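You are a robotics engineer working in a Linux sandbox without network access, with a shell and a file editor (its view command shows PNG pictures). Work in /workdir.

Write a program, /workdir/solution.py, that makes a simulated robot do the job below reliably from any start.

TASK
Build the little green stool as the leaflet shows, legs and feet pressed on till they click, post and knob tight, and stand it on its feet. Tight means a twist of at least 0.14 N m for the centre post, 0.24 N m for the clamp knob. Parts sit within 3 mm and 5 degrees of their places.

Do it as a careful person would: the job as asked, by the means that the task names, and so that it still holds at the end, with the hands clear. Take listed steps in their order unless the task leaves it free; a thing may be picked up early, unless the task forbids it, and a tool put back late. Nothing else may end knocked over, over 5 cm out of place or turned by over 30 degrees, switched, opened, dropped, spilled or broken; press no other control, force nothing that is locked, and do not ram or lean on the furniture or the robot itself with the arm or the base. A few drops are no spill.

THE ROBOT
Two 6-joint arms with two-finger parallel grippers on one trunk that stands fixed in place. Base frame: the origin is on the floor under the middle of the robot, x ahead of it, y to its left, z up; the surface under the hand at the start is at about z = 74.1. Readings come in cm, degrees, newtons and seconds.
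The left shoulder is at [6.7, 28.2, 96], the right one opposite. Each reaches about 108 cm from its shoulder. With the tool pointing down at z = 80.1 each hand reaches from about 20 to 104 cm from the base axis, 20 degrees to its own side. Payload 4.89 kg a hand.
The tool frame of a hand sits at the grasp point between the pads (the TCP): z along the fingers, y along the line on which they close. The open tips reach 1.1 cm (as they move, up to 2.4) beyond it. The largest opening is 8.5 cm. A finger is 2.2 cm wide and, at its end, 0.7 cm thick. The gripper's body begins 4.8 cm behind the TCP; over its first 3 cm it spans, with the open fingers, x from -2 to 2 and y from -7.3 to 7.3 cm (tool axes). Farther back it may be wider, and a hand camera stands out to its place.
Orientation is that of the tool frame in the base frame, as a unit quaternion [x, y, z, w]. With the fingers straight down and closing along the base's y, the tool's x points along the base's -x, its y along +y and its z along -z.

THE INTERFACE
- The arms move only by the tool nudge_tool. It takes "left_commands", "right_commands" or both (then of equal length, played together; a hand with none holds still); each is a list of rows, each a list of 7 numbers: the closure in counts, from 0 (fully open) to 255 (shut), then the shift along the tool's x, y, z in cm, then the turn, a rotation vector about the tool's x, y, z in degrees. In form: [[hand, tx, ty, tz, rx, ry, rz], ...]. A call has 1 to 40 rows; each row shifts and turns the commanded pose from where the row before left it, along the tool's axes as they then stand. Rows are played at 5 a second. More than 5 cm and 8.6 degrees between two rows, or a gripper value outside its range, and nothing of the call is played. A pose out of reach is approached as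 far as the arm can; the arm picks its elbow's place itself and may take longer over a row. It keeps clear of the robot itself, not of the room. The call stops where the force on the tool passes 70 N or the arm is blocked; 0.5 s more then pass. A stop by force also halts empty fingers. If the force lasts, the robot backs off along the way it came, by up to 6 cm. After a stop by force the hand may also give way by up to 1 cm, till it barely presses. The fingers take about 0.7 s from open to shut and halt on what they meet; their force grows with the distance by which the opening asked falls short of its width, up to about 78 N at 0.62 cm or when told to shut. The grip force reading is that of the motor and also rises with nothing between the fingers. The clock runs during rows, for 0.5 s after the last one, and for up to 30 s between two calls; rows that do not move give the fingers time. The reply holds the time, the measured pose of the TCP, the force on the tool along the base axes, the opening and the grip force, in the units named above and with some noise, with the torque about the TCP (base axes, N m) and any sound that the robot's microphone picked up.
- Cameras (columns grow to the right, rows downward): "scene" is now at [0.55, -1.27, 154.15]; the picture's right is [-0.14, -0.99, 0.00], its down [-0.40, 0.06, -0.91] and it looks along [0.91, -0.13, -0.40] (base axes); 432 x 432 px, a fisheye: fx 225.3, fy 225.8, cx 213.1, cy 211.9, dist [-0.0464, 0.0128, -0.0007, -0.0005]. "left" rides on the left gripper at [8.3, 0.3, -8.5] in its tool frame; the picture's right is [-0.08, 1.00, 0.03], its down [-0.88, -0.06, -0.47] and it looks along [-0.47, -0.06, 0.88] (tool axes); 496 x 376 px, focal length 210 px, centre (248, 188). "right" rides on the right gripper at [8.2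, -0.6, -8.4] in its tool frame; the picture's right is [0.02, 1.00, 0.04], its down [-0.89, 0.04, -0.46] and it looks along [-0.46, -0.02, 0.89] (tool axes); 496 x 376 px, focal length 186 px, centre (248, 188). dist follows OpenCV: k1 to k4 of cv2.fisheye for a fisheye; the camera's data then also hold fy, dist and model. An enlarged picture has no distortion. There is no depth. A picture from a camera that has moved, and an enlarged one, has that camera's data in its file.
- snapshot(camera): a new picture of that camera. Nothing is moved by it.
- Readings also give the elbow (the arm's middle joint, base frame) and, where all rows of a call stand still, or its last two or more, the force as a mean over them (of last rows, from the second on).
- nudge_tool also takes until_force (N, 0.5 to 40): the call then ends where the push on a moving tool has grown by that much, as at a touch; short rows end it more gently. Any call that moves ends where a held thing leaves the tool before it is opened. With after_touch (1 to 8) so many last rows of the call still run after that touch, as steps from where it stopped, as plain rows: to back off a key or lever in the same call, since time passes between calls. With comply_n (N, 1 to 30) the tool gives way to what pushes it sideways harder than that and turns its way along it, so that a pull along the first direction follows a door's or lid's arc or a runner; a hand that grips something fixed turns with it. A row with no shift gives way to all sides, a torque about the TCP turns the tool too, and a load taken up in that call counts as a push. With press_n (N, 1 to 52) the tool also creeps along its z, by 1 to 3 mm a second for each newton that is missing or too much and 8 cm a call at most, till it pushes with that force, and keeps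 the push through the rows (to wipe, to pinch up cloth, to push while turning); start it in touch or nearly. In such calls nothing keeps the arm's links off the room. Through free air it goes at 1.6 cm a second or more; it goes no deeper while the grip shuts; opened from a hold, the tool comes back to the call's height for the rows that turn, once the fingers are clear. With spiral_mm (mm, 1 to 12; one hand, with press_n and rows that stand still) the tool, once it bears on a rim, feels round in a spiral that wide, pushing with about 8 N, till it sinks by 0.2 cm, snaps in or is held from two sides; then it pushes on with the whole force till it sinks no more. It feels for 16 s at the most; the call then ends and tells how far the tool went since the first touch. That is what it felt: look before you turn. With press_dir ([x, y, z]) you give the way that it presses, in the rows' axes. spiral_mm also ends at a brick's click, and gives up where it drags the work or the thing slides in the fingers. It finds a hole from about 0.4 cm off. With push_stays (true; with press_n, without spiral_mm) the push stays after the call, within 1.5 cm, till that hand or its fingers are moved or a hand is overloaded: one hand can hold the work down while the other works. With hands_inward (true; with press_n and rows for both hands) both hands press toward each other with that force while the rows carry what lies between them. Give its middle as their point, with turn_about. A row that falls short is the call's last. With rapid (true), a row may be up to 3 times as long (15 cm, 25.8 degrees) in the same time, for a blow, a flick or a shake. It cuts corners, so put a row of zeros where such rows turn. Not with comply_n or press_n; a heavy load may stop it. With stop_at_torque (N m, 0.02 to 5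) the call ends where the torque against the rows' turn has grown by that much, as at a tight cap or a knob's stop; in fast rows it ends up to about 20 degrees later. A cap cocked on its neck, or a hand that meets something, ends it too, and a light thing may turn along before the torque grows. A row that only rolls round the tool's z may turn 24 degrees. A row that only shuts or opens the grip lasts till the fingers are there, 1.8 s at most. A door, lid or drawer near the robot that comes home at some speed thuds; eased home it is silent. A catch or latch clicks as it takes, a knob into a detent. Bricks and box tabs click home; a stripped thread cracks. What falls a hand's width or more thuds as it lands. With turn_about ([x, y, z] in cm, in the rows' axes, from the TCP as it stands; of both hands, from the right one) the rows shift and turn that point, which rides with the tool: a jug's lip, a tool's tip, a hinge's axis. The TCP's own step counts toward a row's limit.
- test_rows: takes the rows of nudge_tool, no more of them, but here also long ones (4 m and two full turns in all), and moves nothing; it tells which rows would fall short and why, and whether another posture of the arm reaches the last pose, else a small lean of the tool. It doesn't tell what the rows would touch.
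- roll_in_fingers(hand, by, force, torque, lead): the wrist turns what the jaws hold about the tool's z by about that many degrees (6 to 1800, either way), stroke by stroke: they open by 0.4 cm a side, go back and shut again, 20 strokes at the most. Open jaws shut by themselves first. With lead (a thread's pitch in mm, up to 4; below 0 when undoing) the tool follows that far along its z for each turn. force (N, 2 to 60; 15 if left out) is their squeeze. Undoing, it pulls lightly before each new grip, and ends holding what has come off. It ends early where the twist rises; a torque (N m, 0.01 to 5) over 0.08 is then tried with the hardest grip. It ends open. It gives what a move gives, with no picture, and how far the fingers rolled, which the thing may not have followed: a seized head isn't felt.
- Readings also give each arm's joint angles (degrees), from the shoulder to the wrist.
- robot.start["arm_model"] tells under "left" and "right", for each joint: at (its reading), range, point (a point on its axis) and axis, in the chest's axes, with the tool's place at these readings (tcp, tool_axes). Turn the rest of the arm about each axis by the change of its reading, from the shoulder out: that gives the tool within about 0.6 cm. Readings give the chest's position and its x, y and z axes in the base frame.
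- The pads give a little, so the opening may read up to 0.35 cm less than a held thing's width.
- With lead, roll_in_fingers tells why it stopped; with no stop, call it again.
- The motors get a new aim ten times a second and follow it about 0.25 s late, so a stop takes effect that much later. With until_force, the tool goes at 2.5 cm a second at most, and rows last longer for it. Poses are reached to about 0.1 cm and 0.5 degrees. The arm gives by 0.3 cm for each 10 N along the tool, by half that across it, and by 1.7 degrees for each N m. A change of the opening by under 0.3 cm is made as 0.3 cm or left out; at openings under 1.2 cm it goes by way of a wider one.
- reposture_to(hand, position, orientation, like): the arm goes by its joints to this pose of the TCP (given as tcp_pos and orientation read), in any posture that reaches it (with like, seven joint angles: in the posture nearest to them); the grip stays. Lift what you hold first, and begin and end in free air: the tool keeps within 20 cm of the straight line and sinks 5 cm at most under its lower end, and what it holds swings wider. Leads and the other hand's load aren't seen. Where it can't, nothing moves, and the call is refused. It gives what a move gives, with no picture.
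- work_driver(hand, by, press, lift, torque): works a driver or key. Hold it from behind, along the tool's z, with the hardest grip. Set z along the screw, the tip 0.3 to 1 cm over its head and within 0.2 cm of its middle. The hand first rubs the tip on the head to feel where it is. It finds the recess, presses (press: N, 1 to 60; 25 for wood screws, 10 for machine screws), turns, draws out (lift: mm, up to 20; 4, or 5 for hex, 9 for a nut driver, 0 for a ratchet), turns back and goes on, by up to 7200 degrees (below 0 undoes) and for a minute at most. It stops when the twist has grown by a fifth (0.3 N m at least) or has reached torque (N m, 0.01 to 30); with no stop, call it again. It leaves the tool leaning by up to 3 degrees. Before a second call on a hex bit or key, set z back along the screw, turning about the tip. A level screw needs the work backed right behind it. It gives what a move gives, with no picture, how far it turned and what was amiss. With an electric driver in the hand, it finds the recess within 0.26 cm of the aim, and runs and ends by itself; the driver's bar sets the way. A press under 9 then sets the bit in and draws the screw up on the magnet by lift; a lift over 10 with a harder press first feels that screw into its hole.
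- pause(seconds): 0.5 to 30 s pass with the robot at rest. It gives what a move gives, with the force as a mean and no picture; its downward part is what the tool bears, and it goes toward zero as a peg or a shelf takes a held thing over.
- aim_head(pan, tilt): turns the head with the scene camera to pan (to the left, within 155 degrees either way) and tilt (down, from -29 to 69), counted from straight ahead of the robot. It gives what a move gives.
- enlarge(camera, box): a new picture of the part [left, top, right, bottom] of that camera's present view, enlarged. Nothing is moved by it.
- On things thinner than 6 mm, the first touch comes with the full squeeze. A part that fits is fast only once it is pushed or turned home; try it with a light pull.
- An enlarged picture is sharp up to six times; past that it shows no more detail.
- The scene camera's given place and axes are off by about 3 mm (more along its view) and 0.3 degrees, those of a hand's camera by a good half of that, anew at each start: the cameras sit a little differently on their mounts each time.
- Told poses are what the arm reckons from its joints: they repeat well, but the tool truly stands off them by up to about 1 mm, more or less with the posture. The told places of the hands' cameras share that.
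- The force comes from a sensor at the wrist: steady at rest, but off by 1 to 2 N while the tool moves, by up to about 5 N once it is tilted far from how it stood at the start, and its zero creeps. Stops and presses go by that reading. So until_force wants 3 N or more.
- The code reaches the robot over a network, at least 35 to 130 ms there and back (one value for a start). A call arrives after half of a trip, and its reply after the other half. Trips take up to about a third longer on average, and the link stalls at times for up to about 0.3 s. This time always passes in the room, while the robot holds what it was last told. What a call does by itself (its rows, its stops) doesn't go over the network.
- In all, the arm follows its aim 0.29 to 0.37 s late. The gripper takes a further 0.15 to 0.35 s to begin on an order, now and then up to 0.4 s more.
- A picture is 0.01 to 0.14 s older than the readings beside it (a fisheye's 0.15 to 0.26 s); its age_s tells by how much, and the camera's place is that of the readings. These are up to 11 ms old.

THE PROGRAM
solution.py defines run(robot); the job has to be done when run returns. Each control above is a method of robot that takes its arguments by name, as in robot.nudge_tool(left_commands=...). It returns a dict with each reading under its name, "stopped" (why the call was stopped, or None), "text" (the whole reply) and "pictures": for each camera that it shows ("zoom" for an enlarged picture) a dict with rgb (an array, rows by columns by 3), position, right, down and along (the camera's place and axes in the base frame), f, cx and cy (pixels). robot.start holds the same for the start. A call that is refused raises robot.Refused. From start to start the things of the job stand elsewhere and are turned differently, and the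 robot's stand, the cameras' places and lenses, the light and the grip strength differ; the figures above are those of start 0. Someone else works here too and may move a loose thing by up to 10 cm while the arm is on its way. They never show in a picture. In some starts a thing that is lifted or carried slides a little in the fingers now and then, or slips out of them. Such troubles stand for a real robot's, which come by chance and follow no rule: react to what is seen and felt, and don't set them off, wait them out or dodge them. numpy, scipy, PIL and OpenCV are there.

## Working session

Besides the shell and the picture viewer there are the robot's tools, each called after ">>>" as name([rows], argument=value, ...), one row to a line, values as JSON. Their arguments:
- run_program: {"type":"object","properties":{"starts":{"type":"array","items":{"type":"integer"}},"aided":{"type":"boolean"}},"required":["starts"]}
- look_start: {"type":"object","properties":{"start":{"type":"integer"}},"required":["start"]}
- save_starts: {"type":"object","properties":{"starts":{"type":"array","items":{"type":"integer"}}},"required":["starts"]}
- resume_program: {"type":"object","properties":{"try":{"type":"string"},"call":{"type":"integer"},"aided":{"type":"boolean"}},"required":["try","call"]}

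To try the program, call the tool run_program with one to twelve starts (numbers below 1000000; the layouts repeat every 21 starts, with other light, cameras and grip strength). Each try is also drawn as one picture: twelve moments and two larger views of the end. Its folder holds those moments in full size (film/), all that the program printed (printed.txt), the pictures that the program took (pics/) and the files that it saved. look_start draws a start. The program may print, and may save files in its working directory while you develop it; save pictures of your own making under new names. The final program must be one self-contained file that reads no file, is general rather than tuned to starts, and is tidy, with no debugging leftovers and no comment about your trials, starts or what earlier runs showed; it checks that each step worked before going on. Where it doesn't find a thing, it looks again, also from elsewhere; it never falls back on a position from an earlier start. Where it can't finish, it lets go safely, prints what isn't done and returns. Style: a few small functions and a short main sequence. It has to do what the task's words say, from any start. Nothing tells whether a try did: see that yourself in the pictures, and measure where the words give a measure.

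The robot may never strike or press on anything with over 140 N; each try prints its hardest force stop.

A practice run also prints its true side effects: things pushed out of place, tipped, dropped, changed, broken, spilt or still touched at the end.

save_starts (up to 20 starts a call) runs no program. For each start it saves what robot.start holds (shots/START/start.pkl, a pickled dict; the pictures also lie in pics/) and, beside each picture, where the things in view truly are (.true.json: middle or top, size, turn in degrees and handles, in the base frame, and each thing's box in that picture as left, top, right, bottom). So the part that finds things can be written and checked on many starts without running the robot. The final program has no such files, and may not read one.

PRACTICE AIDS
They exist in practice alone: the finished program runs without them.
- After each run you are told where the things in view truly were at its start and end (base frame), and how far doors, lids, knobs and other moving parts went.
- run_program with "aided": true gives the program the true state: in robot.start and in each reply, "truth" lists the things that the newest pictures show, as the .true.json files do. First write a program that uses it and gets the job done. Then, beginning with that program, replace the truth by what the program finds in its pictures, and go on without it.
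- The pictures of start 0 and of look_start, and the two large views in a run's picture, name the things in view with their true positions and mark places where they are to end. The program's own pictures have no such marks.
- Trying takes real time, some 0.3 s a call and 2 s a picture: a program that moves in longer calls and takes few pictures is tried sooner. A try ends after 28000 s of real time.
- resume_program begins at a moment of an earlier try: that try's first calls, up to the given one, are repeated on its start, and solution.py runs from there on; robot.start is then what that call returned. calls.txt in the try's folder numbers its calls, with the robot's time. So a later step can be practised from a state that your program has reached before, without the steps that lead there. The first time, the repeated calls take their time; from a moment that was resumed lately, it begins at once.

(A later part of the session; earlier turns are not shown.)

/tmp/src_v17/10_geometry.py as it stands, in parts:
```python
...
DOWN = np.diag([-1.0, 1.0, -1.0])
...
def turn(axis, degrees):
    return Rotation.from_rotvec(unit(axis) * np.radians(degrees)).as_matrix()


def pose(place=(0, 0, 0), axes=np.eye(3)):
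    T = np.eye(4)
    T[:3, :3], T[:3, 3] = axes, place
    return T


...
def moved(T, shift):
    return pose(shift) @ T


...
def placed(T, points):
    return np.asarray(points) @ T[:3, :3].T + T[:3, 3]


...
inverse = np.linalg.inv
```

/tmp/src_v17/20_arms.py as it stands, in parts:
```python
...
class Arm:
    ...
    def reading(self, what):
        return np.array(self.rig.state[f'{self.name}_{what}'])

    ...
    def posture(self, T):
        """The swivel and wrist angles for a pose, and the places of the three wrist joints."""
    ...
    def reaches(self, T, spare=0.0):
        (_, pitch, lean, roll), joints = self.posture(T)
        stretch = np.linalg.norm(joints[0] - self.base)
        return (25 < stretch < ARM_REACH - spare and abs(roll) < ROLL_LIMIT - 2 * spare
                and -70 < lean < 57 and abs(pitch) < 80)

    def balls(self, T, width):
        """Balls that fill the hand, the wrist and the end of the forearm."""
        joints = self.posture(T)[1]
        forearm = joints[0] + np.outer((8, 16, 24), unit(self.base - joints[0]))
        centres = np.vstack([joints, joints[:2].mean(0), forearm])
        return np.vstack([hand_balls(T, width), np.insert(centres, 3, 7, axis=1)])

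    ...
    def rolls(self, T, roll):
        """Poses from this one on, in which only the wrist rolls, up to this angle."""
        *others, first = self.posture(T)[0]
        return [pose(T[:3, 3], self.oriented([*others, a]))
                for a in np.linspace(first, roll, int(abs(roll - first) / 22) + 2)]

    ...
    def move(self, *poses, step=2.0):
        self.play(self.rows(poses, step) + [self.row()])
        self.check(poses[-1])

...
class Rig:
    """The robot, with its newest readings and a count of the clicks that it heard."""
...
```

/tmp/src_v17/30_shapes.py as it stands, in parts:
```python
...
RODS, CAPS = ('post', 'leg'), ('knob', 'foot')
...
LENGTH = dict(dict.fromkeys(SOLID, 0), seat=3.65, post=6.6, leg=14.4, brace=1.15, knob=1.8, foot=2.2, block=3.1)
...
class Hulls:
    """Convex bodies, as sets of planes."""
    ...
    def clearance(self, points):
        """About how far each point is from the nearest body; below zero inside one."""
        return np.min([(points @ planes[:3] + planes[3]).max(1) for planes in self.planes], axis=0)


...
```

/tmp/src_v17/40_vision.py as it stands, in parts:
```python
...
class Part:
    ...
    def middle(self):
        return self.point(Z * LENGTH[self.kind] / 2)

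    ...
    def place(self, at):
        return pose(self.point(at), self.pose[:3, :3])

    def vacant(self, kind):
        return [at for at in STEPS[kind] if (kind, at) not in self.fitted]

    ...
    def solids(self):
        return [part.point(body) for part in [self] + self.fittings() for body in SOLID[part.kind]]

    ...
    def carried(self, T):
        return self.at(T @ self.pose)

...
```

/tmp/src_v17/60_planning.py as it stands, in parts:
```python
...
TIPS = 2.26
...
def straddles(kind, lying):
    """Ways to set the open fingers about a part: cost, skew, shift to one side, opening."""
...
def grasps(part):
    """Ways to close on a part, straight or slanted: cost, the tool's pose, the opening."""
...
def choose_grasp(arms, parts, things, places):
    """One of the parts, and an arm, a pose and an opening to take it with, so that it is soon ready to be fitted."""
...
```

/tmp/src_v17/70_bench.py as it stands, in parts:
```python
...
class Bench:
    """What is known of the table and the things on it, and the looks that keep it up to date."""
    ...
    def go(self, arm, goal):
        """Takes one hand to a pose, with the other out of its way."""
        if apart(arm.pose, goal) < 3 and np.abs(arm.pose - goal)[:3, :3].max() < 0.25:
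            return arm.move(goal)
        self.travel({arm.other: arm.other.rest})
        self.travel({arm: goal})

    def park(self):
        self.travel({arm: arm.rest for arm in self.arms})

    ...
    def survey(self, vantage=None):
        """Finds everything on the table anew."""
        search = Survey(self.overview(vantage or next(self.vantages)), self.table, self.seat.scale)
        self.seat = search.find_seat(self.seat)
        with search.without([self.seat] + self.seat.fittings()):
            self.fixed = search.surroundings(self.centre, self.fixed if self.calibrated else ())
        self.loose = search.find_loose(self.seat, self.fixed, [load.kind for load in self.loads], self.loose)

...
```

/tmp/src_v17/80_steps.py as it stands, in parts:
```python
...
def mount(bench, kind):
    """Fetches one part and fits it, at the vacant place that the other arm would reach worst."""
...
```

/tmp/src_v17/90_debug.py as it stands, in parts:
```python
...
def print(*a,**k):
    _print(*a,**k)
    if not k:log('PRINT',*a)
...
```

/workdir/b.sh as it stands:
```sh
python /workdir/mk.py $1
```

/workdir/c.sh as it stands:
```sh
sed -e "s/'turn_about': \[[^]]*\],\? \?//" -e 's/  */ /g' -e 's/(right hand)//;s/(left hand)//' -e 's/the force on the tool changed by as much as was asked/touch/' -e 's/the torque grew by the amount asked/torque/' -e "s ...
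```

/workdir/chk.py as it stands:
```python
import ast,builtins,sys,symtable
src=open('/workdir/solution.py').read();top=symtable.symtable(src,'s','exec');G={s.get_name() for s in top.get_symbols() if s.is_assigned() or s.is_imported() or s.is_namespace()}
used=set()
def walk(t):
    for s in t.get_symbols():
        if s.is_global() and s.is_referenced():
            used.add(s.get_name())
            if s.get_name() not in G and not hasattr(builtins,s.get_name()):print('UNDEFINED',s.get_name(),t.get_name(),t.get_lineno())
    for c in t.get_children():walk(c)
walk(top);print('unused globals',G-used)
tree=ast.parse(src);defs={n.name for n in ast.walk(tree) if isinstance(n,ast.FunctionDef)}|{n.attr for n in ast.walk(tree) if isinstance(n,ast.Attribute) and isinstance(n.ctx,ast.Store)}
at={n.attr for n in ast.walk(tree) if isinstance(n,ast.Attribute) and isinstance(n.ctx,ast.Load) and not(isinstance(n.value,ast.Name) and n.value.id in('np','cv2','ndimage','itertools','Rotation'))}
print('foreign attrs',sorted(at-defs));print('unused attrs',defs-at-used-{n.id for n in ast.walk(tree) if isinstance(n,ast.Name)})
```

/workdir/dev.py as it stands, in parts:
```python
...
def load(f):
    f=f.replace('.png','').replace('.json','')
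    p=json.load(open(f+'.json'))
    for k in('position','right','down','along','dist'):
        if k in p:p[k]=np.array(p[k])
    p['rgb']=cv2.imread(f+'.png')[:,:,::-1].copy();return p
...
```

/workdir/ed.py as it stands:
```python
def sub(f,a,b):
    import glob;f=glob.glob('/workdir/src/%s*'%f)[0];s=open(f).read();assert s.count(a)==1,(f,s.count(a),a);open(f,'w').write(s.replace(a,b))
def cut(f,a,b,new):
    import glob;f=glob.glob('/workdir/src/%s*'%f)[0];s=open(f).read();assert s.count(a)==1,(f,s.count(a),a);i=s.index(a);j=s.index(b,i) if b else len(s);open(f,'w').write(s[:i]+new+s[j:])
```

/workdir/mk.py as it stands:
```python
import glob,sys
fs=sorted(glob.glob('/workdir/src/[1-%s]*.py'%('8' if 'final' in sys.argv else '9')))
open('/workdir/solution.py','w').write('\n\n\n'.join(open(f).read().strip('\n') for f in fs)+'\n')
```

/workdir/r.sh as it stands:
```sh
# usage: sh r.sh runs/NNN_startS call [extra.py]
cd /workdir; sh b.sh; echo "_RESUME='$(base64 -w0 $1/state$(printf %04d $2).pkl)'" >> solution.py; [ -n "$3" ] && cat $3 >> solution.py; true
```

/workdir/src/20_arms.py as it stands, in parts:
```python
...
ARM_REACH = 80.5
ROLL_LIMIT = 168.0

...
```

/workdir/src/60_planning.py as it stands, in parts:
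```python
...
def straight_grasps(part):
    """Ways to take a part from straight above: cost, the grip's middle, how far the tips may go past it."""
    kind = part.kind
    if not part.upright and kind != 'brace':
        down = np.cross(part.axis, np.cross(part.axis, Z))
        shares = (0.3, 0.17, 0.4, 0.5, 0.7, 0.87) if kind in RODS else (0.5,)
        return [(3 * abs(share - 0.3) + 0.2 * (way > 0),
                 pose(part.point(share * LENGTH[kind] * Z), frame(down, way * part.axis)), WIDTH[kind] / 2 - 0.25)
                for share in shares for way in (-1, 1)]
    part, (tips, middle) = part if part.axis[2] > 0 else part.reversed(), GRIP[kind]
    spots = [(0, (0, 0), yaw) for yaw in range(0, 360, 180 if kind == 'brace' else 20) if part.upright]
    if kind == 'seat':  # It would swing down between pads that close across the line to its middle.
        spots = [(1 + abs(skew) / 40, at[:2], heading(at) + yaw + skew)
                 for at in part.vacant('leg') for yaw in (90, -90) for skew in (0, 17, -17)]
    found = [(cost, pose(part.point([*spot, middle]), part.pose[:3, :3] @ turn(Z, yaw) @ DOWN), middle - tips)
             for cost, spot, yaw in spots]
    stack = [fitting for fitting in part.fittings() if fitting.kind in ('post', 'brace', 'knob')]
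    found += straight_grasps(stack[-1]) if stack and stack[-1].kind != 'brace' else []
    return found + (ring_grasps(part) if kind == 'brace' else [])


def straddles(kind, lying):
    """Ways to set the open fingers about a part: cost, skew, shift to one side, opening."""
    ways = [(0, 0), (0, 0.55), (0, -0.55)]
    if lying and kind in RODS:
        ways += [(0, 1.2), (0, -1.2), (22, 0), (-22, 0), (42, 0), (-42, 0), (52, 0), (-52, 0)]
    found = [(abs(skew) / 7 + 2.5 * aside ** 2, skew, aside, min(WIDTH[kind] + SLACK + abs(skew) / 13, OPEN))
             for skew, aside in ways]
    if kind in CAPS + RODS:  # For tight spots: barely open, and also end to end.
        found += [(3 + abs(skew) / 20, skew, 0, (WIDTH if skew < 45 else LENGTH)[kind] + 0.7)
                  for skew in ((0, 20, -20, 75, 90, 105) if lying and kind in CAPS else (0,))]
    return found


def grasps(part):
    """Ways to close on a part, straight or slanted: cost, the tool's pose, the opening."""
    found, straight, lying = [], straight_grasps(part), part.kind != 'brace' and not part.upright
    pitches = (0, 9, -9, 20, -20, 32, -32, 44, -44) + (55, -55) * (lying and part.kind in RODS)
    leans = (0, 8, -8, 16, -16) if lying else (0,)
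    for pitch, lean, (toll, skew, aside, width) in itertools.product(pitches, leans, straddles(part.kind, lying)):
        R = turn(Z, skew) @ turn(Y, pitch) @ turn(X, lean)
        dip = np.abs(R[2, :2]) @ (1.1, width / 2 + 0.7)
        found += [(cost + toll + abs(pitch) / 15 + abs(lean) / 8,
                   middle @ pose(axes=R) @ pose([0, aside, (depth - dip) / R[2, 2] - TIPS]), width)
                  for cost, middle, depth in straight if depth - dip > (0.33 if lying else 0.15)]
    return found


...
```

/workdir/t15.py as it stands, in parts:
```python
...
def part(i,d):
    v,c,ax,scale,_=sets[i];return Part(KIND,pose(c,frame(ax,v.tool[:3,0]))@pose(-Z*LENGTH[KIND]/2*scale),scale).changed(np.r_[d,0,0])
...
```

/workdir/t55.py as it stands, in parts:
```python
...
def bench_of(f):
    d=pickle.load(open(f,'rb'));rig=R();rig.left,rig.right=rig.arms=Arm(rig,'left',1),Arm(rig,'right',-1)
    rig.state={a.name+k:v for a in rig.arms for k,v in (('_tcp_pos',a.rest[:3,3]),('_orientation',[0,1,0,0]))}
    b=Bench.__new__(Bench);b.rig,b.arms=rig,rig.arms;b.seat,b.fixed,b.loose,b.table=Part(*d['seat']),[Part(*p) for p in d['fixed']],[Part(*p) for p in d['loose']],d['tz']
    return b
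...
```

View /tmp/m.png

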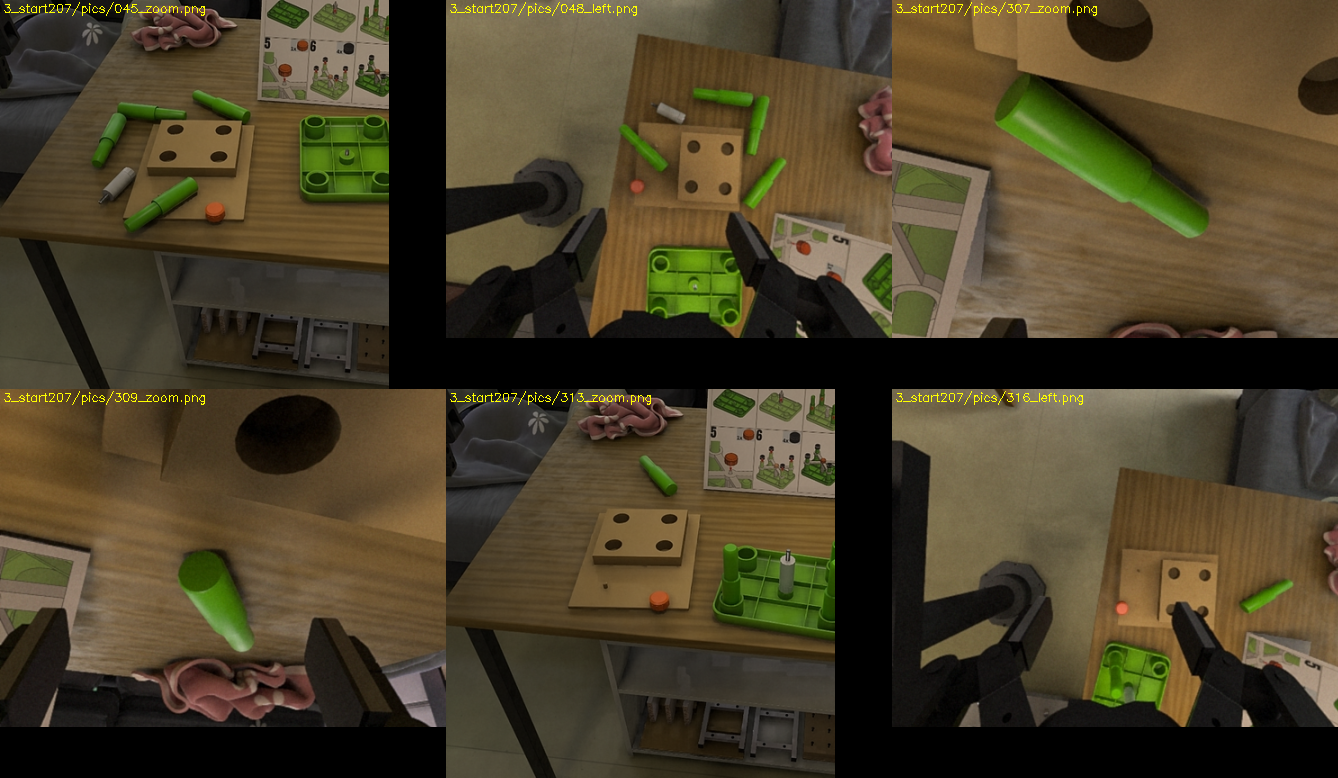

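```bash
cd /workdir && ls runs/083_start207/state* | tail -12 | xargs -n1 basename | tr '\n' ' '; cat > t56.py <<'E'
from t55 import *
def bench_state(f):
    d=pickle.load(open(f,'rb'));d['tz']=d['table'];pickle.dump(d,open('/tmp/st.pkl','wb'));return bench_of('/tmp/st.pkl')
if __name__=='__main__':
  b=bench_state('runs/083_start207/state0277.pkl');leg=[p for p in b.loose if p.kind=='leg'][0];arm=b.rig.left
  places=[b.seat.place(at) for at in b.seat.vacant('leg')]
  for dx in (0,-.7,-1.5,-2.5,1,2):
    l=leg.carried(pose(dx*X));G=[g for g in grasps(l) if arm.reaches(moved(g[1],.9*Z),.3)]
    try:
        p,a,T,w=choose_grasp(b.arms,[l],[t for t in b.things if t is not leg],places);print(dx,len(G),T[:3,3],T[:3,2],w,placed(inverse(l.pose),placed(T,1.5*Z)))
    except Failed as e:print(dx,len(G),e)
E
python t56.py; python - <<'E'
from ed import *
sub('60','''        shares = (0.3, 0.17, 0.4, 0.5, 0.7, 0.87) if kind in RODS else (0.5,)
        return [(3 * abs(share - 0.3) + 0.2 * (way > 0),
''','''        shares = (0.5,) + (0.3, 0.17, 0.4, 0.7, 0.87) * (kind in RODS) + (0.11, 0.06, 0.94) * (kind == 'leg')
        return [(3 * abs(share - 0.3) + 200 * max(abs(share - 0.5) - 0.37, 0) + 0.2 * (way > 0),
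''')
E
python t56.py
```

```text
state0222.pkl state0264.pkl state0269.pkl state0277.pkl state0283.pkl state0289.pkl state0295.pkl state0301.pkl state0307.pkl state0313.pkl state0319.pkl state0320.pkl 0 2 there is no way to take a leg
-0.7 2 there is no way to take a leg
-1.5 6 there is no way to take a leg
-2.5 11 there is no way to take a leg
1 0 there is no way to take a leg
2 0 there is no way to take a leg
0 8 there is no way to take a leg
-0.7 10 there is no way to take a leg
-1.5 17 there is no way to take a leg
-2.5 27 [105.64  16.18  77.38] [ 0.69  0.13 -0.72] 6.492307692307692 [-0.06  0.02  1.57]
1 2 there is no way to take a leg
2 0 there is no way to take a leg
```

```bash
cd /workdir && cat > t57.py <<'E'
from t56 import *
b=bench_state('runs/083_start207/state0277.pkl');l=[p for p in b.loose if p.kind=='leg'][0];arm=b.rig.left
print([(p.kind,p.middle.round(0)) for p in b.fixed])
l=l.carried(pose(-.7*X))
for c,T,w in grasps(l):
    if arm.reaches(moved(T,.9*Z),.3):
        s=''
        for t in b.things:
            if t.kind!='leg':
                B=arm.balls(moved(T,.9*Z),w);m=Hulls(t.solids()).clearance(B[:,:3])-B[:,3]
                if m.min()<0.5:s+=' %s %.1f ball%d %s'%(t.kind,m.min(),m.argmin()-len(B),B[m.argmin()].round(0))
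        print('%.1f'%c,T[:3,3],T[:3,2],'camera',T[2,0].round(1),'stretch %.1f'%np.linalg.norm(arm.posture(T)[1][0]-arm.base),arm.posture(T)[0].round(),s)
E
python t57.py
```

```text
[('leaflet', array([107., -12.,  75.])), ('table', array([63., -7., 75.])), ('tray', array([ 78., -38.,  75.])), ('block', array([91., 20., 76.]))]
13.5 [107.44  16.57  77.38] [ 0.69 -0.11 -0.72] camera -0.7 stretch 80.0 [ -6. -44.  -2.  -3.]  block -1.9 ball-10 [95. 19. 79.  3.]
23.7 [106.82  16.17  77.38] [ 0.69 -0.11 -0.72] camera -0.7 stretch 79.5 [ -6. -44.  -2.  -2.]  block -1.9 ball-10 [94. 18. 79.  3.]
14.9 [107.49  16.75  77.38] [ 0.66 -0.23 -0.72] camera -0.7 stretch 79.9 [ -4. -43. -11. -11.]  block -1.9 ball-10 [96. 21. 79.  3.]
25.1 [106.86  16.36  77.38] [ 0.66 -0.23 -0.72] camera -0.7 stretch 79.4 [ -4. -43. -10. -11.]  block -1.9 ball-10 [95. 21. 79.  3.]
10.1 [107.94  17.08  77.19] [ 0.81 -0.14 -0.57] camera -0.8 stretch 79.5 [ -6. -55.  -3.  -2.]  table -1.4 ball-10 [96. 19. 76.  3.] block -4.5 ball-10 [96. 19. 76.  3.]
14.2 [107.19  16.61  77.19] [ 0.81 -0.14 -0.57] camera -0.8 stretch 78.9 [ -6. -55.  -3.  -2.]  table -1.4 ball-10 [95. 19. 76.  3.] block -4.5 ball-10 [95. 19. 76.  3.]
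24.4 [106.57  16.21  77.19] [ 0.81 -0.14 -0.57] camera -0.8 stretch 78.4 [ -6. -55.  -3.  -2.]  table -1.4 ball-10 [94. 18. 76.  3.] block -4.6 ball-10 [94. 18. 76.  3.]
11.5 [108.    17.31  77.19] [ 0.77 -0.27 -0.57] camera -0.8 stretch 79.4 [ -3. -54. -13. -10.]  table -1.4 ball-10 [96. 22. 76.  3.] block -4.5 ball-10 [96. 22. 76.  3.]
15.7 [107.25  16.84  77.19] [ 0.77 -0.27 -0.57] camera -0.8 stretch 78.7 [ -4. -54. -13. -10.]  table -1.4 ball-10 [95. 21. 76.  3.] block -4.5 ball-10 [95. 21. 76.  3.]
25.8 [106.63  16.44  77.19] [ 0.77 -0.27 -0.57] camera -0.8 stretch 78.2 [ -4. -54. -13.  -9.]  table -1.4 ball-10 [95. 21. 76.  3.] block -4.5 ball-10 [95. 21. 76.  3.]
```

```bash
cd /workdir && python - <<'E'
import pickle,glob
d=pickle.load(open(glob.glob('shots/*/start.pkl')[0],'rb'))
m=d['arm_model']['left'];print(type(m),m if not isinstance(m,dict) else {k:(v if k!='joints' else [(j['at'],j['range']) for j in v]) for k,v in m.items()})
E
python - <<'E'
from ed import *
sub('60','''        ways += [(0, 1.2), (0, -1.2), (22, 0), (-22, 0), (42, 0), (-42, 0), (52, 0), (-52, 0)]
''','''        ways += [(0, 1.2), (0, -1.2)] + [(way * skew, 0) for skew in (14, 27, 40, 55) for way in (1, -1)]
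''')
E
python t57.py | grep -v 'camera -'; python t56.py
```

```text
<class 'dict'> {'at': [12.61, 4.3, 0.0, 98.91, 103.18, 89.99, 12.6], 'range': [[-170.0, 170.0], [-95.0, 112.0], [0.0, 0.0], [2.0, 164.0], [-66.0, 273.0], [-170.0, 170.0], [-175.0, 175.0]], 'point': [[6.0, 42.0, 0.0], [2.99, 28.53, 0.0], [2.99, 28.53, 0.0], [8.95, 40.62, 42.38], [46.2, 32.29, 33.42], [43.42, 19.9, 33.42], [53.18, 17.71, 23.42]], 'axis': [[0.0, 0.0, -1.0], [0.2183, 0.9759, 0.0], [0.0, 0.0, 0.0], [0.2183, 0.9759, 0.0], [-0.2183, -0.9759, 0.0], [0.9759, -0.2183, -0.0005], [0.0005, 0.0001, 1.0]], 'slides': [False, False, False, False, False, False, False], 'tcp': [53.17, 17.71, 9.21], 'tool_axes': [[-1.0, 0.0002, 0.0005], [0.0002, 1.0, -0.0001], [-0.0005, -0.0001, -1.0]]}
[('leaflet', array([107., -12.,  75.])), ('table', array([63., -7., 75.])), ('tray', array([ 78., -38.,  75.])), ('block', array([91., 20., 76.]))]
15.6 [107.51  16.81  77.38] [ 0.64 -0.27 -0.72] camera 0.7 stretch 80.0 [ -4. -43. -13. 166.] 
25.7 [106.89  16.41  77.38] [ 0.64 -0.27 -0.72] camera 0.7 stretch 79.4 [ -4. -43. -13. 166.] Traceback (most recent call last):
  File "/workdir/t56.py", line 10, in <module>
    p,a,T,w=choose_grasp(b.arms,[l],[t for t in b.things if t is not leg],places);print(dx,len(G),T[:3,3],T[:3,2],w,placed(inverse(l.pose),placed(T,1.5*Z)))
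            ~~~~~~~~~~~~^^^^^^^^^^^^^^^^^^^^^^^^^^^^^^^^^^^^^^^^^^^^^^^^^^^^^^^^^
  File "<string>", line 1113, in choose_grasp
  File "<string>", line 955, in cheapest
  File "<string>", line 1106, in surcharge
  File "<string>", line 1106, in <genexpr>
  File "<string>", line 1045, in gripped
    ainv = _umath_linalg.inv(a, signature=signature)
    raise LinAlgError("Singular matrix")
numpy.linalg.LinAlgError: Singular matrix
```

```bash
cd /workdir && cp /tmp/src_v17/60_planning.py src/ && python - <<'E'
from ed import *
sub('60','''        shares = (0.3, 0.17, 0.4, 0.5, 0.7, 0.87) if kind in RODS else (0.5,)
        return [(3 * abs(share - 0.3) + 0.2 * (way > 0),
''','''        shares = (0.5,) + (0.3, 0.17, 0.4, 0.7, 0.87) * (kind in RODS) + (0.1, 0.04, 0.95) * (kind == 'leg')
        return [(3 * abs(share - 0.3) + 200 * max(abs(share - 0.5) - 0.37, 0) + 0.2 * (way > 0),
''')
sub('60','''        ways += [(0, 1.2), (0, -1.2), (22, 0), (-22, 0), (42, 0), (-42, 0), (52, 0), (-52, 0)]
''','''        ways += [(0, 1.2), (0, -1.2)] + [(way * skew, 0) for skew in (14, 28, 42, 52) for way in (1, -1)]
''')
sub('20','ROLL_LIMIT = 168.0','ROLL_LIMIT = 172.0')
E
grep -n ROLL_LIMIT src/*; python t57.py | grep -v 'camera -'; time python t56.py; cat > /tmp/x1.py <<'E'

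def run(robot):
    b=Bench(Rig(robot));arm=b.rig.left
    T=pose([85,25,100],DOWN);b.go(arm,T)
    for roll in (168,171,173,174.5,-171,-173,-174.5):
        try:arm.move(*arm.rolls(arm.pose,roll))
        except Failed as e:print(e)
        print(roll,arm.reading('joint angles'),b.rig.state['stopped'])
    b.park();b.survey();mount(b,'leg');b.park()
E
sh r.sh runs/083_start207 277 /tmp/x1.py
```

```text
src/20_arms.py:7:ROLL_LIMIT = 172.0
src/20_arms.py:47:        return (25 < stretch < ARM_REACH - spare and abs(roll) < ROLL_LIMIT - 2 * spare
[('leaflet', array([107., -12.,  75.])), ('table', array([63., -7., 75.])), ('tray', array([ 78., -38.,  75.])), ('block', array([91., 20., 76.]))]
25.9 [106.55  15.74  77.38] [ 0.7   0.05 -0.72] camera 0.7 stretch 80.3 [  -9.  -43.   10. -170.] 
17.2 [107.36  16.67  77.38] [ 0.66 -0.23 -0.72] camera 0.7 stretch 79.8 [ -4. -43. -11. 169.] 
29.3 [106.61  16.2   77.38] [ 0.66 -0.23 -0.72] camera 0.7 stretch 79.2 [ -5. -43. -10. 169.] 
11.7 [108.    17.31  77.19] [ 0.77 -0.27 -0.57] camera 0.8 stretch 79.4 [ -3. -54. -13. 170.]  block -1.1 ball-6 [83. 24. 84.  7.]
17.9 [107.13  16.76  77.19] [ 0.77 -0.27 -0.57] camera 0.8 stretch 78.6 [ -4. -54. -13. 171.]  block -1.1 ball-6 [83. 24. 84.  7.]
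30.1 [106.38  16.28  77.19] [ 0.77 -0.27 -0.57] camera 0.8 stretch 78.0 [ -4. -54. -13. 171.]  block -1.1 ball-6 [82. 23. 84.  7.]
0 13 [107.31  16.2   77.38] [ 0.66 -0.23 -0.72] 8.5 [-0.06  0.05  0.55]
-0.7 19 [107.36  16.67  77.38] [ 0.66 -0.23 -0.72] 8.5 [-0.06  0.05  1.44]
-1.5 28 [107.44  17.23  77.39] [ 0.66 -0.23 -0.72] 8.5 [-0.06  0.05  2.48]
-2.5 42 [106.38  16.77  77.39] [ 0.7   0.05 -0.72] 6.953846153846154 [-0.06  0.03  2.46]
1 5 there is no way to take a leg
2 0 there is no way to take a leg
real	0m5.582s
user	0m5.741s
sys	0m0.040s
```

>>> resume_program(try="083_start207", call=277)

```text
start 207: the program crashed; ended at 533 s after 31 calls; force stops 0; side effects: ks leg3 is still touched; picture: runs/084_start207/film.png
truly, at the start (base frame, cm): stool seat middle [88.4, -10.0, 76.6], turned -180.0 degrees; cross brace middle [88.2, -39.7, 76.3], turned -166.0 degrees; centre post middle [79.6, 33.6, 76.0], turned 156.0 degrees; stool leg middle [93.3, 38.1, 76.3], turned -94.0 degrees; stool leg middle [74.0, 23.9, 77.1], turned 144.0 degrees; stool leg middle [102.6, 30.9, 76.3], turned -100.0 degrees; stool leg middle [105.4, 16.7, 76.3], turned 55.0 degrees; clamp knob middle [73.0, 14.3, 76.4], turned -94.0 degrees; rubber foot middle [68.0, -26.8, 76.6], turned -160.0 degrees; rubber foot middle [66.7, -47.8, 76.6], turned 147.0 degrees; rubber foot middle [70.6, -33.9, 76.6], turned 94.0 degrees; rubber foot middle [65.5, -38.9, 76.6], turned 149.0 degrees; stool brace insert middle [77.7, -38.4, 75.4], turned -95.0 degrees; stool leg insert middle [85.9, 19.8, 76.3], turned -91.0 degrees
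truly, at the end (base frame, cm): stool seat middle [75.9, -7.9, 76.6], turned -102.0 degrees; cross brace middle [88.2, -39.7, 76.3], turned -166.0 degrees; centre post middle [75.9, -7.9, 81.2], turned -109.0 degrees; stool leg middle [80.0, -17.7, 82.6], turned -116.0 degrees; stool leg middle [68.1, -15.1, 82.6], turned -24.0 degrees; stool leg middle [71.7, 1.8, 82.6], turned 170.0 degrees; stool leg middle [116.5, 17.8, 78.9], turned -53.0 degrees; clamp knob middle [73.0, 14.6, 76.4], turned -94.0 degrees; rubber foot middle [68.0, -26.8, 76.6], turned -160.0 degrees; rubber foot middle [66.7, -47.8, 76.6], turned 147.0 degrees; rubber foot middle [70.6, -33.9, 76.6], turned 94.0 degrees; rubber foot middle [65.5, -38.9, 76.6], turned 149.0 degrees; stool leg insert middle [86.0, 19.9, 76.3], turned -91.0 degrees; stool leaflet middle [116.2, -13.2, 88.0], turned -97.0 degrees; pink cover middle [140.1, 30.6, 76.7], its own corners [[133.7, 42.2, 78.4], [137.1, 25.4, 75.0], [143.1, 15.9, 75.0], [151.3, 43.2, 75.0]], 30% lying open
168 [  2.6  46.1   0.   45.8  91.7  90.  168.1] None
171 [  2.6  46.    0.   45.9  91.8  90.  170.7] None
173 [  2.6  46.    0.   45.9  91.8  90.  173. ] None
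174.5 [  2.6  46.    0.   45.9  91.8  90.  174.6] None
-171 [   2.6   45.9    0.    46.1   91.9   90.1 -170.9] None
-173 [   2.6   45.9    0.    46.1   91.9   90.1 -173. ] None
-174.5 [   2.6   45.8    0.    46.1   91.9   90.1 -174.5] None
Traceback (most recent call last):
  File "solution.py", line 2009, in run
    b.park();b.survey();mount(b,'leg');b.park()
                        ~~~~~^^^^^^^^^
  File "solution.py", line 1935, in w
    r=f(*a,**k)
  File "solution.py", line 1794, in mount
    arm = fetch(bench, kind)
  File "solution.py", line 1611, in fetch
    arm = next((arm for arm in bench.arms if arm.held), None) or pick(bench, bench.find(kind), places)
                                                                 ~~~~^^^^^^^^^^^^^^^^^^^^^^^^^^^^^^^^^
  File "solution.py", line 1935, in w
    r=f(*a,**k)
  File "solution.py", line 1537, in pick
    arm.move(*map(arm.drawn_in, way_out), step=1.2)
    ~~~~~~~~^^^^^^^^^^^^^^^^^^^^^^^^^^^^^^^^^^^^^^^
  File "solution.py", line 201, in move
    self.play(self.rows(poses, step) + [self.row()])
    ~~~~~~~~~^^^^^^^^^^^^^^^^^^^^^^^^^^^^^^^^^^^^^^^
  File "solution.py", line 194, in play
    return self.rig.play({self: rows}, **options)
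           ~~~~~~~~~~~~~^^^^^^^^^^^^^^^^^^^^^^^^^
  File "solution.py", line 270, in play
    return any(self.call('nudge_tool', **{key: own[i:i + 40] for key, own in rows.items()}, **options)['stopped']
  File "solution.py", line 270, in <genexpr>
    return any(self.call('nudge_tool', **{key: own[i:i + 40] for key, own in rows.items()}, **options)['stopped']
               ~~~~~~~~~^^^^^^^^^^^^^^^^^^^^^^^^^^^^^^^^^^^^^^^^^^^^^^^^^^^^^^^^^^^^^^^^^^^^^^^^^^^^^^
  File "solution.py", line 1917, in _keep
    r=_l2(s,name,**k)
  File "solution.py", line 1900, in _logged
    try:r = _call(s, name, **k)
            ~~~~~^^^^^^^^^^^^^^
  File "solution.py", line 263, in call
    raise Failed(f'the {kind} slipped out of the {arm.name} hand')
<run_path>.Failed: the leg slipped out of the left hand
```

```bash
cd /workdir && grep -E 'GRASP|SEEN' runs/084_start207/log.txt | sh c.sh; python - <<'E'
from ed import *
sub('20','ROLL_LIMIT = 172.0','ROLL_LIMIT = 174.0')
sub('60','''    for pitch, lean, (toll, skew, aside, width) in itertools.product(pitches, leans, straddles(part.kind, lying)):
        R = turn(Z, skew) @ turn(Y, pitch) @ turn(X, lean)
        dip = np.abs(R[2, :2]) @ (1.1, width / 2 + 0.7)
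        found += [(cost + toll + abs(pitch) / 15 + abs(lean) / 8,
                   middle @ pose(axes=R) @ pose([0, aside, (depth - dip) / R[2, 2] - TIPS]), width)
                  for cost, middle, depth in straight if depth - dip > (0.33 if lying else 0.15)]
''','''    for toll, skew, aside, width in straddles(part.kind, lying):
        # Pads that close askew near a rod's end would squeeze it out.
        span = LENGTH[part.kind] / 2 * part.scale - (skew / 40) ** 2 if part.kind in RODS else np.inf
        spots = [spot for spot in straight if np.linalg.norm(spot[1][:3, 3] - part.middle) < span]
        for pitch, lean in itertools.product(pitches, leans):
            R = turn(Z, skew) @ turn(Y, pitch) @ turn(X, lean)
            dip = np.abs(R[2, :2]) @ (1.1, width / 2 + 0.7)
            found += [(cost + toll + abs(pitch) / 15 + abs(lean) / 8,
                       middle @ pose(axes=R) @ pose([0, aside, (depth - dip) / R[2, 2] - TIPS]), width)
                      for cost, middle, depth in spots if depth - dip > (0.33 if lying else 0.15)]
''')
sub('60','for skew in (14, 28, 42, 52)','for skew in (14, 29, 42, 52)')
E
time python t56.py;  cat > /tmp/x1.py <<'E'
_r9=remaining
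def remaining(b):return [s for s in _r9(b) if s[0]=='fit a leg']
E
sh r.sh runs/083_start207 277 /tmp/x1.py
```

```text
GRASP right seat [75.95 -7.9 83.25] [-0. -0. -1.] w5.8 held [-0. 0. 8.56]
GRASP left leg [107.95 17.21 77.69] [ 0.65 -0.23 -0.72] w8.5 held [-1.8 0. -0.15]
SEEN leg [113.59 19.3 76.26] ax[0.84 0.54 0.01] q0.90 q2 0.92 
GRASP left leg [107.56 16.47 77.3 ] [ 0.66 -0.23 -0.71] w8.5 held [-1.05 0. 0.57]
0 6 there is no way to take a leg
-0.7 11 [106.55  15.76  77.38] [ 0.7   0.04 -0.72] 7.030769230769231 [-0.06  0.03  0.54]
-1.5 21 [107.44  17.23  77.39] [ 0.66 -0.23 -0.72] 8.5 [-0.06  0.05  2.48]
-2.5 32 [106.37  16.79  77.39] [ 0.7   0.04 -0.72] 7.030769230769231 [-0.06  0.03  2.46]
1 0 there is no way to take a leg
2 0 there is no way to take a leg
real	0m6.329s
user	0m6.382s
sys	0m0.064s
```

>>> resume_program(try="083_start207", call=277)

```text
start 207: the program ran to its end; ended at 638 s after 89 calls; force stops 0; side effects: none; picture: runs/085_start207/film.png
truly, at the start (base frame, cm): stool seat middle [88.4, -10.0, 76.6], turned -180.0 degrees; cross brace middle [88.2, -39.7, 76.3], turned -166.0 degrees; centre post middle [79.6, 33.6, 76.0], turned 156.0 degrees; stool leg middle [93.3, 38.1, 76.3], turned -94.0 degrees; stool leg middle [74.0, 23.9, 77.1], turned 144.0 degrees; stool leg middle [102.6, 30.9, 76.3], turned -100.0 degrees; stool leg middle [105.4, 16.7, 76.3], turned 55.0 degrees; clamp knob middle [73.0, 14.3, 76.4], turned -94.0 degrees; rubber foot middle [68.0, -26.8, 76.6], turned -160.0 degrees; rubber foot middle [66.7, -47.8, 76.6], turned 147.0 degrees; rubber foot middle [70.6, -33.9, 76.6], turned 94.0 degrees; rubber foot middle [65.5, -38.9, 76.6], turned 149.0 degrees; stool brace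 insert middle [77.7, -38.4, 75.4], turned -95.0 degrees; stool leg insert middle [85.9, 19.8, 76.3], turned -91.0 degrees
truly, at the end (base frame, cm): stool seat middle [77.1, -7.8, 76.6], turned -80.0 degrees; cross brace middle [88.2, -39.7, 76.3], turned -166.0 degrees; centre post middle [77.1, -7.8, 81.2], turned -87.0 degrees; stool leg middle [84.6, -15.3, 82.6], turned -94.0 degrees; stool leg middle [72.6, -17.4, 82.6], turned -2.0 degrees; stool leg middle [69.7, -0.3, 82.6], turned -169.0 degrees; stool leg middle [81.7, 1.7, 82.6], turned -129.0 degrees; clamp knob middle [73.6, 14.5, 76.4], turned -95.0 degrees; rubber foot middle [68.0, -26.8, 76.6], turned -160.0 degrees; rubber foot middle [66.7, -47.8, 76.6], turned 147.0 degrees; rubber foot middle [70.6, -33.9, 76.6], turned 94.0 degrees; rubber foot middle [65.5, -38.9, 76.6], turned 149.0 degrees
Mishap: there is no way to take a leg.
The stool is built and stands on its feet.
```

```bash
cd /workdir && grep -E '^(GRASP|SEEN|==|LOAD|PRINT|STRAY)|stopped' runs/085_start207/log.txt | sh c.sh 140; cat > t58.py <<'E'
# slips: what, in which step, and what became of the run
import glob,re,collections
c=collections.Counter();runs=0;seen=set();per=collections.Counter()
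for f in sorted(glob.glob('runs/0[4-9]*/log.txt')):
    L=open(f).read().splitlines()
    if not any(l.startswith('  #5 t') and int(l.split()[1][1:])<10 for l in L[:12]):continue
    runs+=1;step='';n=0
    for l in L:
        if l.startswith('=='):step=l.split()[1]
        m=re.match(r'PRINT Mishap: the (\w+) slipped',l)
        if m:c[m[1],step]+=1;n+=1
    per[n]+=1
print(runs,sorted(per.items()),sorted(c.items()))
E
python t58.py
```

```text
== mount leg real 2
GRASP right seat [75.95 -7.91 83.25] [-0. -0. -1.] w5.8 held [-0. -0. 8.56]
== pick real 2
PRINT Mishap: there is no way to take a leg.
== free_hands real 3
== mount leg real 16
GRASP right seat [75.97 -7.9 83.25] [-0. -0. -1.] w5.8 held [-0. 0. 8.56]
== pick real 16
GRASP left leg [107.63 16.88 77.67] [ 0.81 0.04 -0.59] w7.0 held [-1.43 0. -0.39]
SEEN leg [113.54 19.38 76.49] ax[ 0.85 0.53 -0. ] q0.93 q2 0.97 
GRASP left leg [108.14 17.24 77.46] [ 0.77 -0.28 -0.58] w8.5 held [-1.42 0. -0.38]
LOAD leg [115.49 18. 79.88] ax[0.97 0.26 0. ] q0.95 held [-1.05 0.97 1.37] [ 0.48 -0.57 0.67]
== set_down real 44
 #26 t530 {until_force: 4} L17 [68.09, 20.39, 78.19] F[0.2, 2.2, 2.1] Mz-0.03 op4.0/41 q7=28 stopped in row 15 : touch
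GRASP right seat [75.97 -7.9 83.25] [-0. -0. -1.] w5.8 held [-0. 0. 8.56]
== pick real 57
GRASP right seat [75.97 -7.9 83.25] [-0. -0. -1.] w5.8 held [-0. 0. 8.56]
SEEN seat [75.86 -7.98 76.53] ax[0. 0. 1.] q0.84 q2 0.82 
GRASP right seat [75.86 -7.98 83.22] [-0. -0. -1.] w5.8 held [-0. 0. 8.56]
== set_down real 72
 #42 t561 {until_force: 7} R17 [76.96, -8.0, 83.26] F[-0.6, 0.2, -1.0] Mz0.02 op2.64/44 q7=-4 stopped in row 17 : touch
== pick real 80
GRASP left leg [68.19 18. 77.24] [-0. -0. -1.] w4.8 held [ 2.51 -0. 1.01]
SEEN leg [68. 13.26 76.1 ] ax[-0.07 -1. 0.01] q0.93 q2 0.96 
GRASP left leg [68.36 18.13 77.05] [-0. -0.01 -1. ] w4.8 held [ 2.51 -0. 1.01]
LOAD leg [68.08 13.44 80.13] ax[-0.08 -1. 0.01] q0.88 held [2.64 0.1 0.83] [-1. -0. 0.]
== hand_over real 99
LOAD leg [86.01 9.74 89.98] ax[ 0.31 -0.67 0.67] q0.91 held [2.55 0.09 0.9 ] [-1. -0. 0.01]
LOAD leg [85.65 10.01 89.78] ax[ 0.26 -0.68 0.68] q0.70 held [ 3.95 0.01 11.7 ] [-0.31 -0. -0.95]
== line_up real 118
LOAD leg [81.67 1.67 87.18] ax[0. 0.01 1. ] q0.96 held [ 3.99 0. 11.78] [-0.31 -0. -0.95]
 #81 t622 {until_force: 5} R17 [81.51, 1.71, 87.63] F[-0.1, 0.1, 2.0] Mz0.04 op2.4/44 q7=-68 stopped in row 17 : touch
== free_hands real 146
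== free_hands real 150
PRINT The stool is built and stands on its feet.
122 [(0, 87), (1, 26), (2, 7), (5, 1), (6, 1)] [(('brace', 'line_up'), 3), (('brace', 'pick'), 2), (('foot', 'line_up'), 9), (('foot', 'pick'), 8), (('foot', 'set_down'), 2), (('leg', 'hand_over'), 2), (('leg', 'line_up'), 1), (('leg', 'pick'), 3), (('leg', 'set_down'), 1), (('post', 'free_hands'), 1), (('post', 'hand_over'), 6), (('post', 'line_up'), 4), (('post', 'pick'), 1), (('seat', 'pick'), 3), (('seat', 'quarter_turn'), 1), (('seat', 'set_down'), 4)]
```

```bash
cd /workdir && cp -r src /tmp/src_v18 && awk 'length>120' src/[1-8]*.py | head; python chk.py | head -1; cat b.sh; wc -l src/*; ls runs | tail -5
```

```text
unused globals {'run'}
python /workdir/mk.py $1
   73 src/10_geometry.py
  198 src/20_arms.py
   94 src/30_shapes.py
  224 src/40_vision.py
  291 src/50_survey.py
   57 src/55_stray.py
  325 src/60_planning.py
  206 src/70_bench.py
  422 src/80_steps.py
  109 src/90_debug.py
 1999 total
083_start215
083_start224
083_start239
084_start207
085_start207
```

```bash
cd /workdir && sh b.sh && tail -20 solution.py && cat mk.py
```

```text
_print=print
def print(*a,**k):
    _print(*a,**k)
    if not k:log('PRINT',*a)
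_wrap(_G,'holds_fast',lambda r,b,*a:(log('FAST',r,_err(_LF[0][0])),_save(b,'fast',[_LF[0][0]],_LF[0][1])))
import pickle as _pk,base64 as _b64
_rem=remaining
def _pp(p):return (p.kind,p.pose,p.scale,p.fitted)
def remaining(b):
    if not b.loads:_pk.dump(dict(seat=_pp(b.seat),fixed=list(map(_pp,b.fixed)),loose=list(map(_pp,b.loose)),tight=b.tight,table=b.table,centre=b.centre,calibrated=b.calibrated,err=[c.error for c in(b.scene,*b.eyes.values())],w=[a.width for a in b.arms]),open('state%04d.pkl'%b.rig.n,'wb'))
    return _rem(b)
_RESUME=None
def _init(r,b,*a):
    _B.append(b)
    if _RESUME:
        d=_pk.loads(_b64.b64decode(_RESUME))
        for c,e in zip((b.scene,*b.eyes.values()),d.pop('err')):c.error=e
        for arm,w in zip(b.arms,d.pop('w')):arm.width=w
        vars(b).update(d);b.seat=Part(*b.seat);b.fixed=[Part(*p) for p in b.fixed];b.loose=[Part(*p) for p in b.loose]
_wrap(Bench,'__init__',_init)
import glob,sys
fs=sorted(glob.glob('/workdir/src/[1-%s]*.py'%('8' if 'final' in sys.argv else '9')))
open('/workdir/solution.py','w').write('\n\n\n'.join(open(f).read().strip('\n') for f in fs)+'\n')
```

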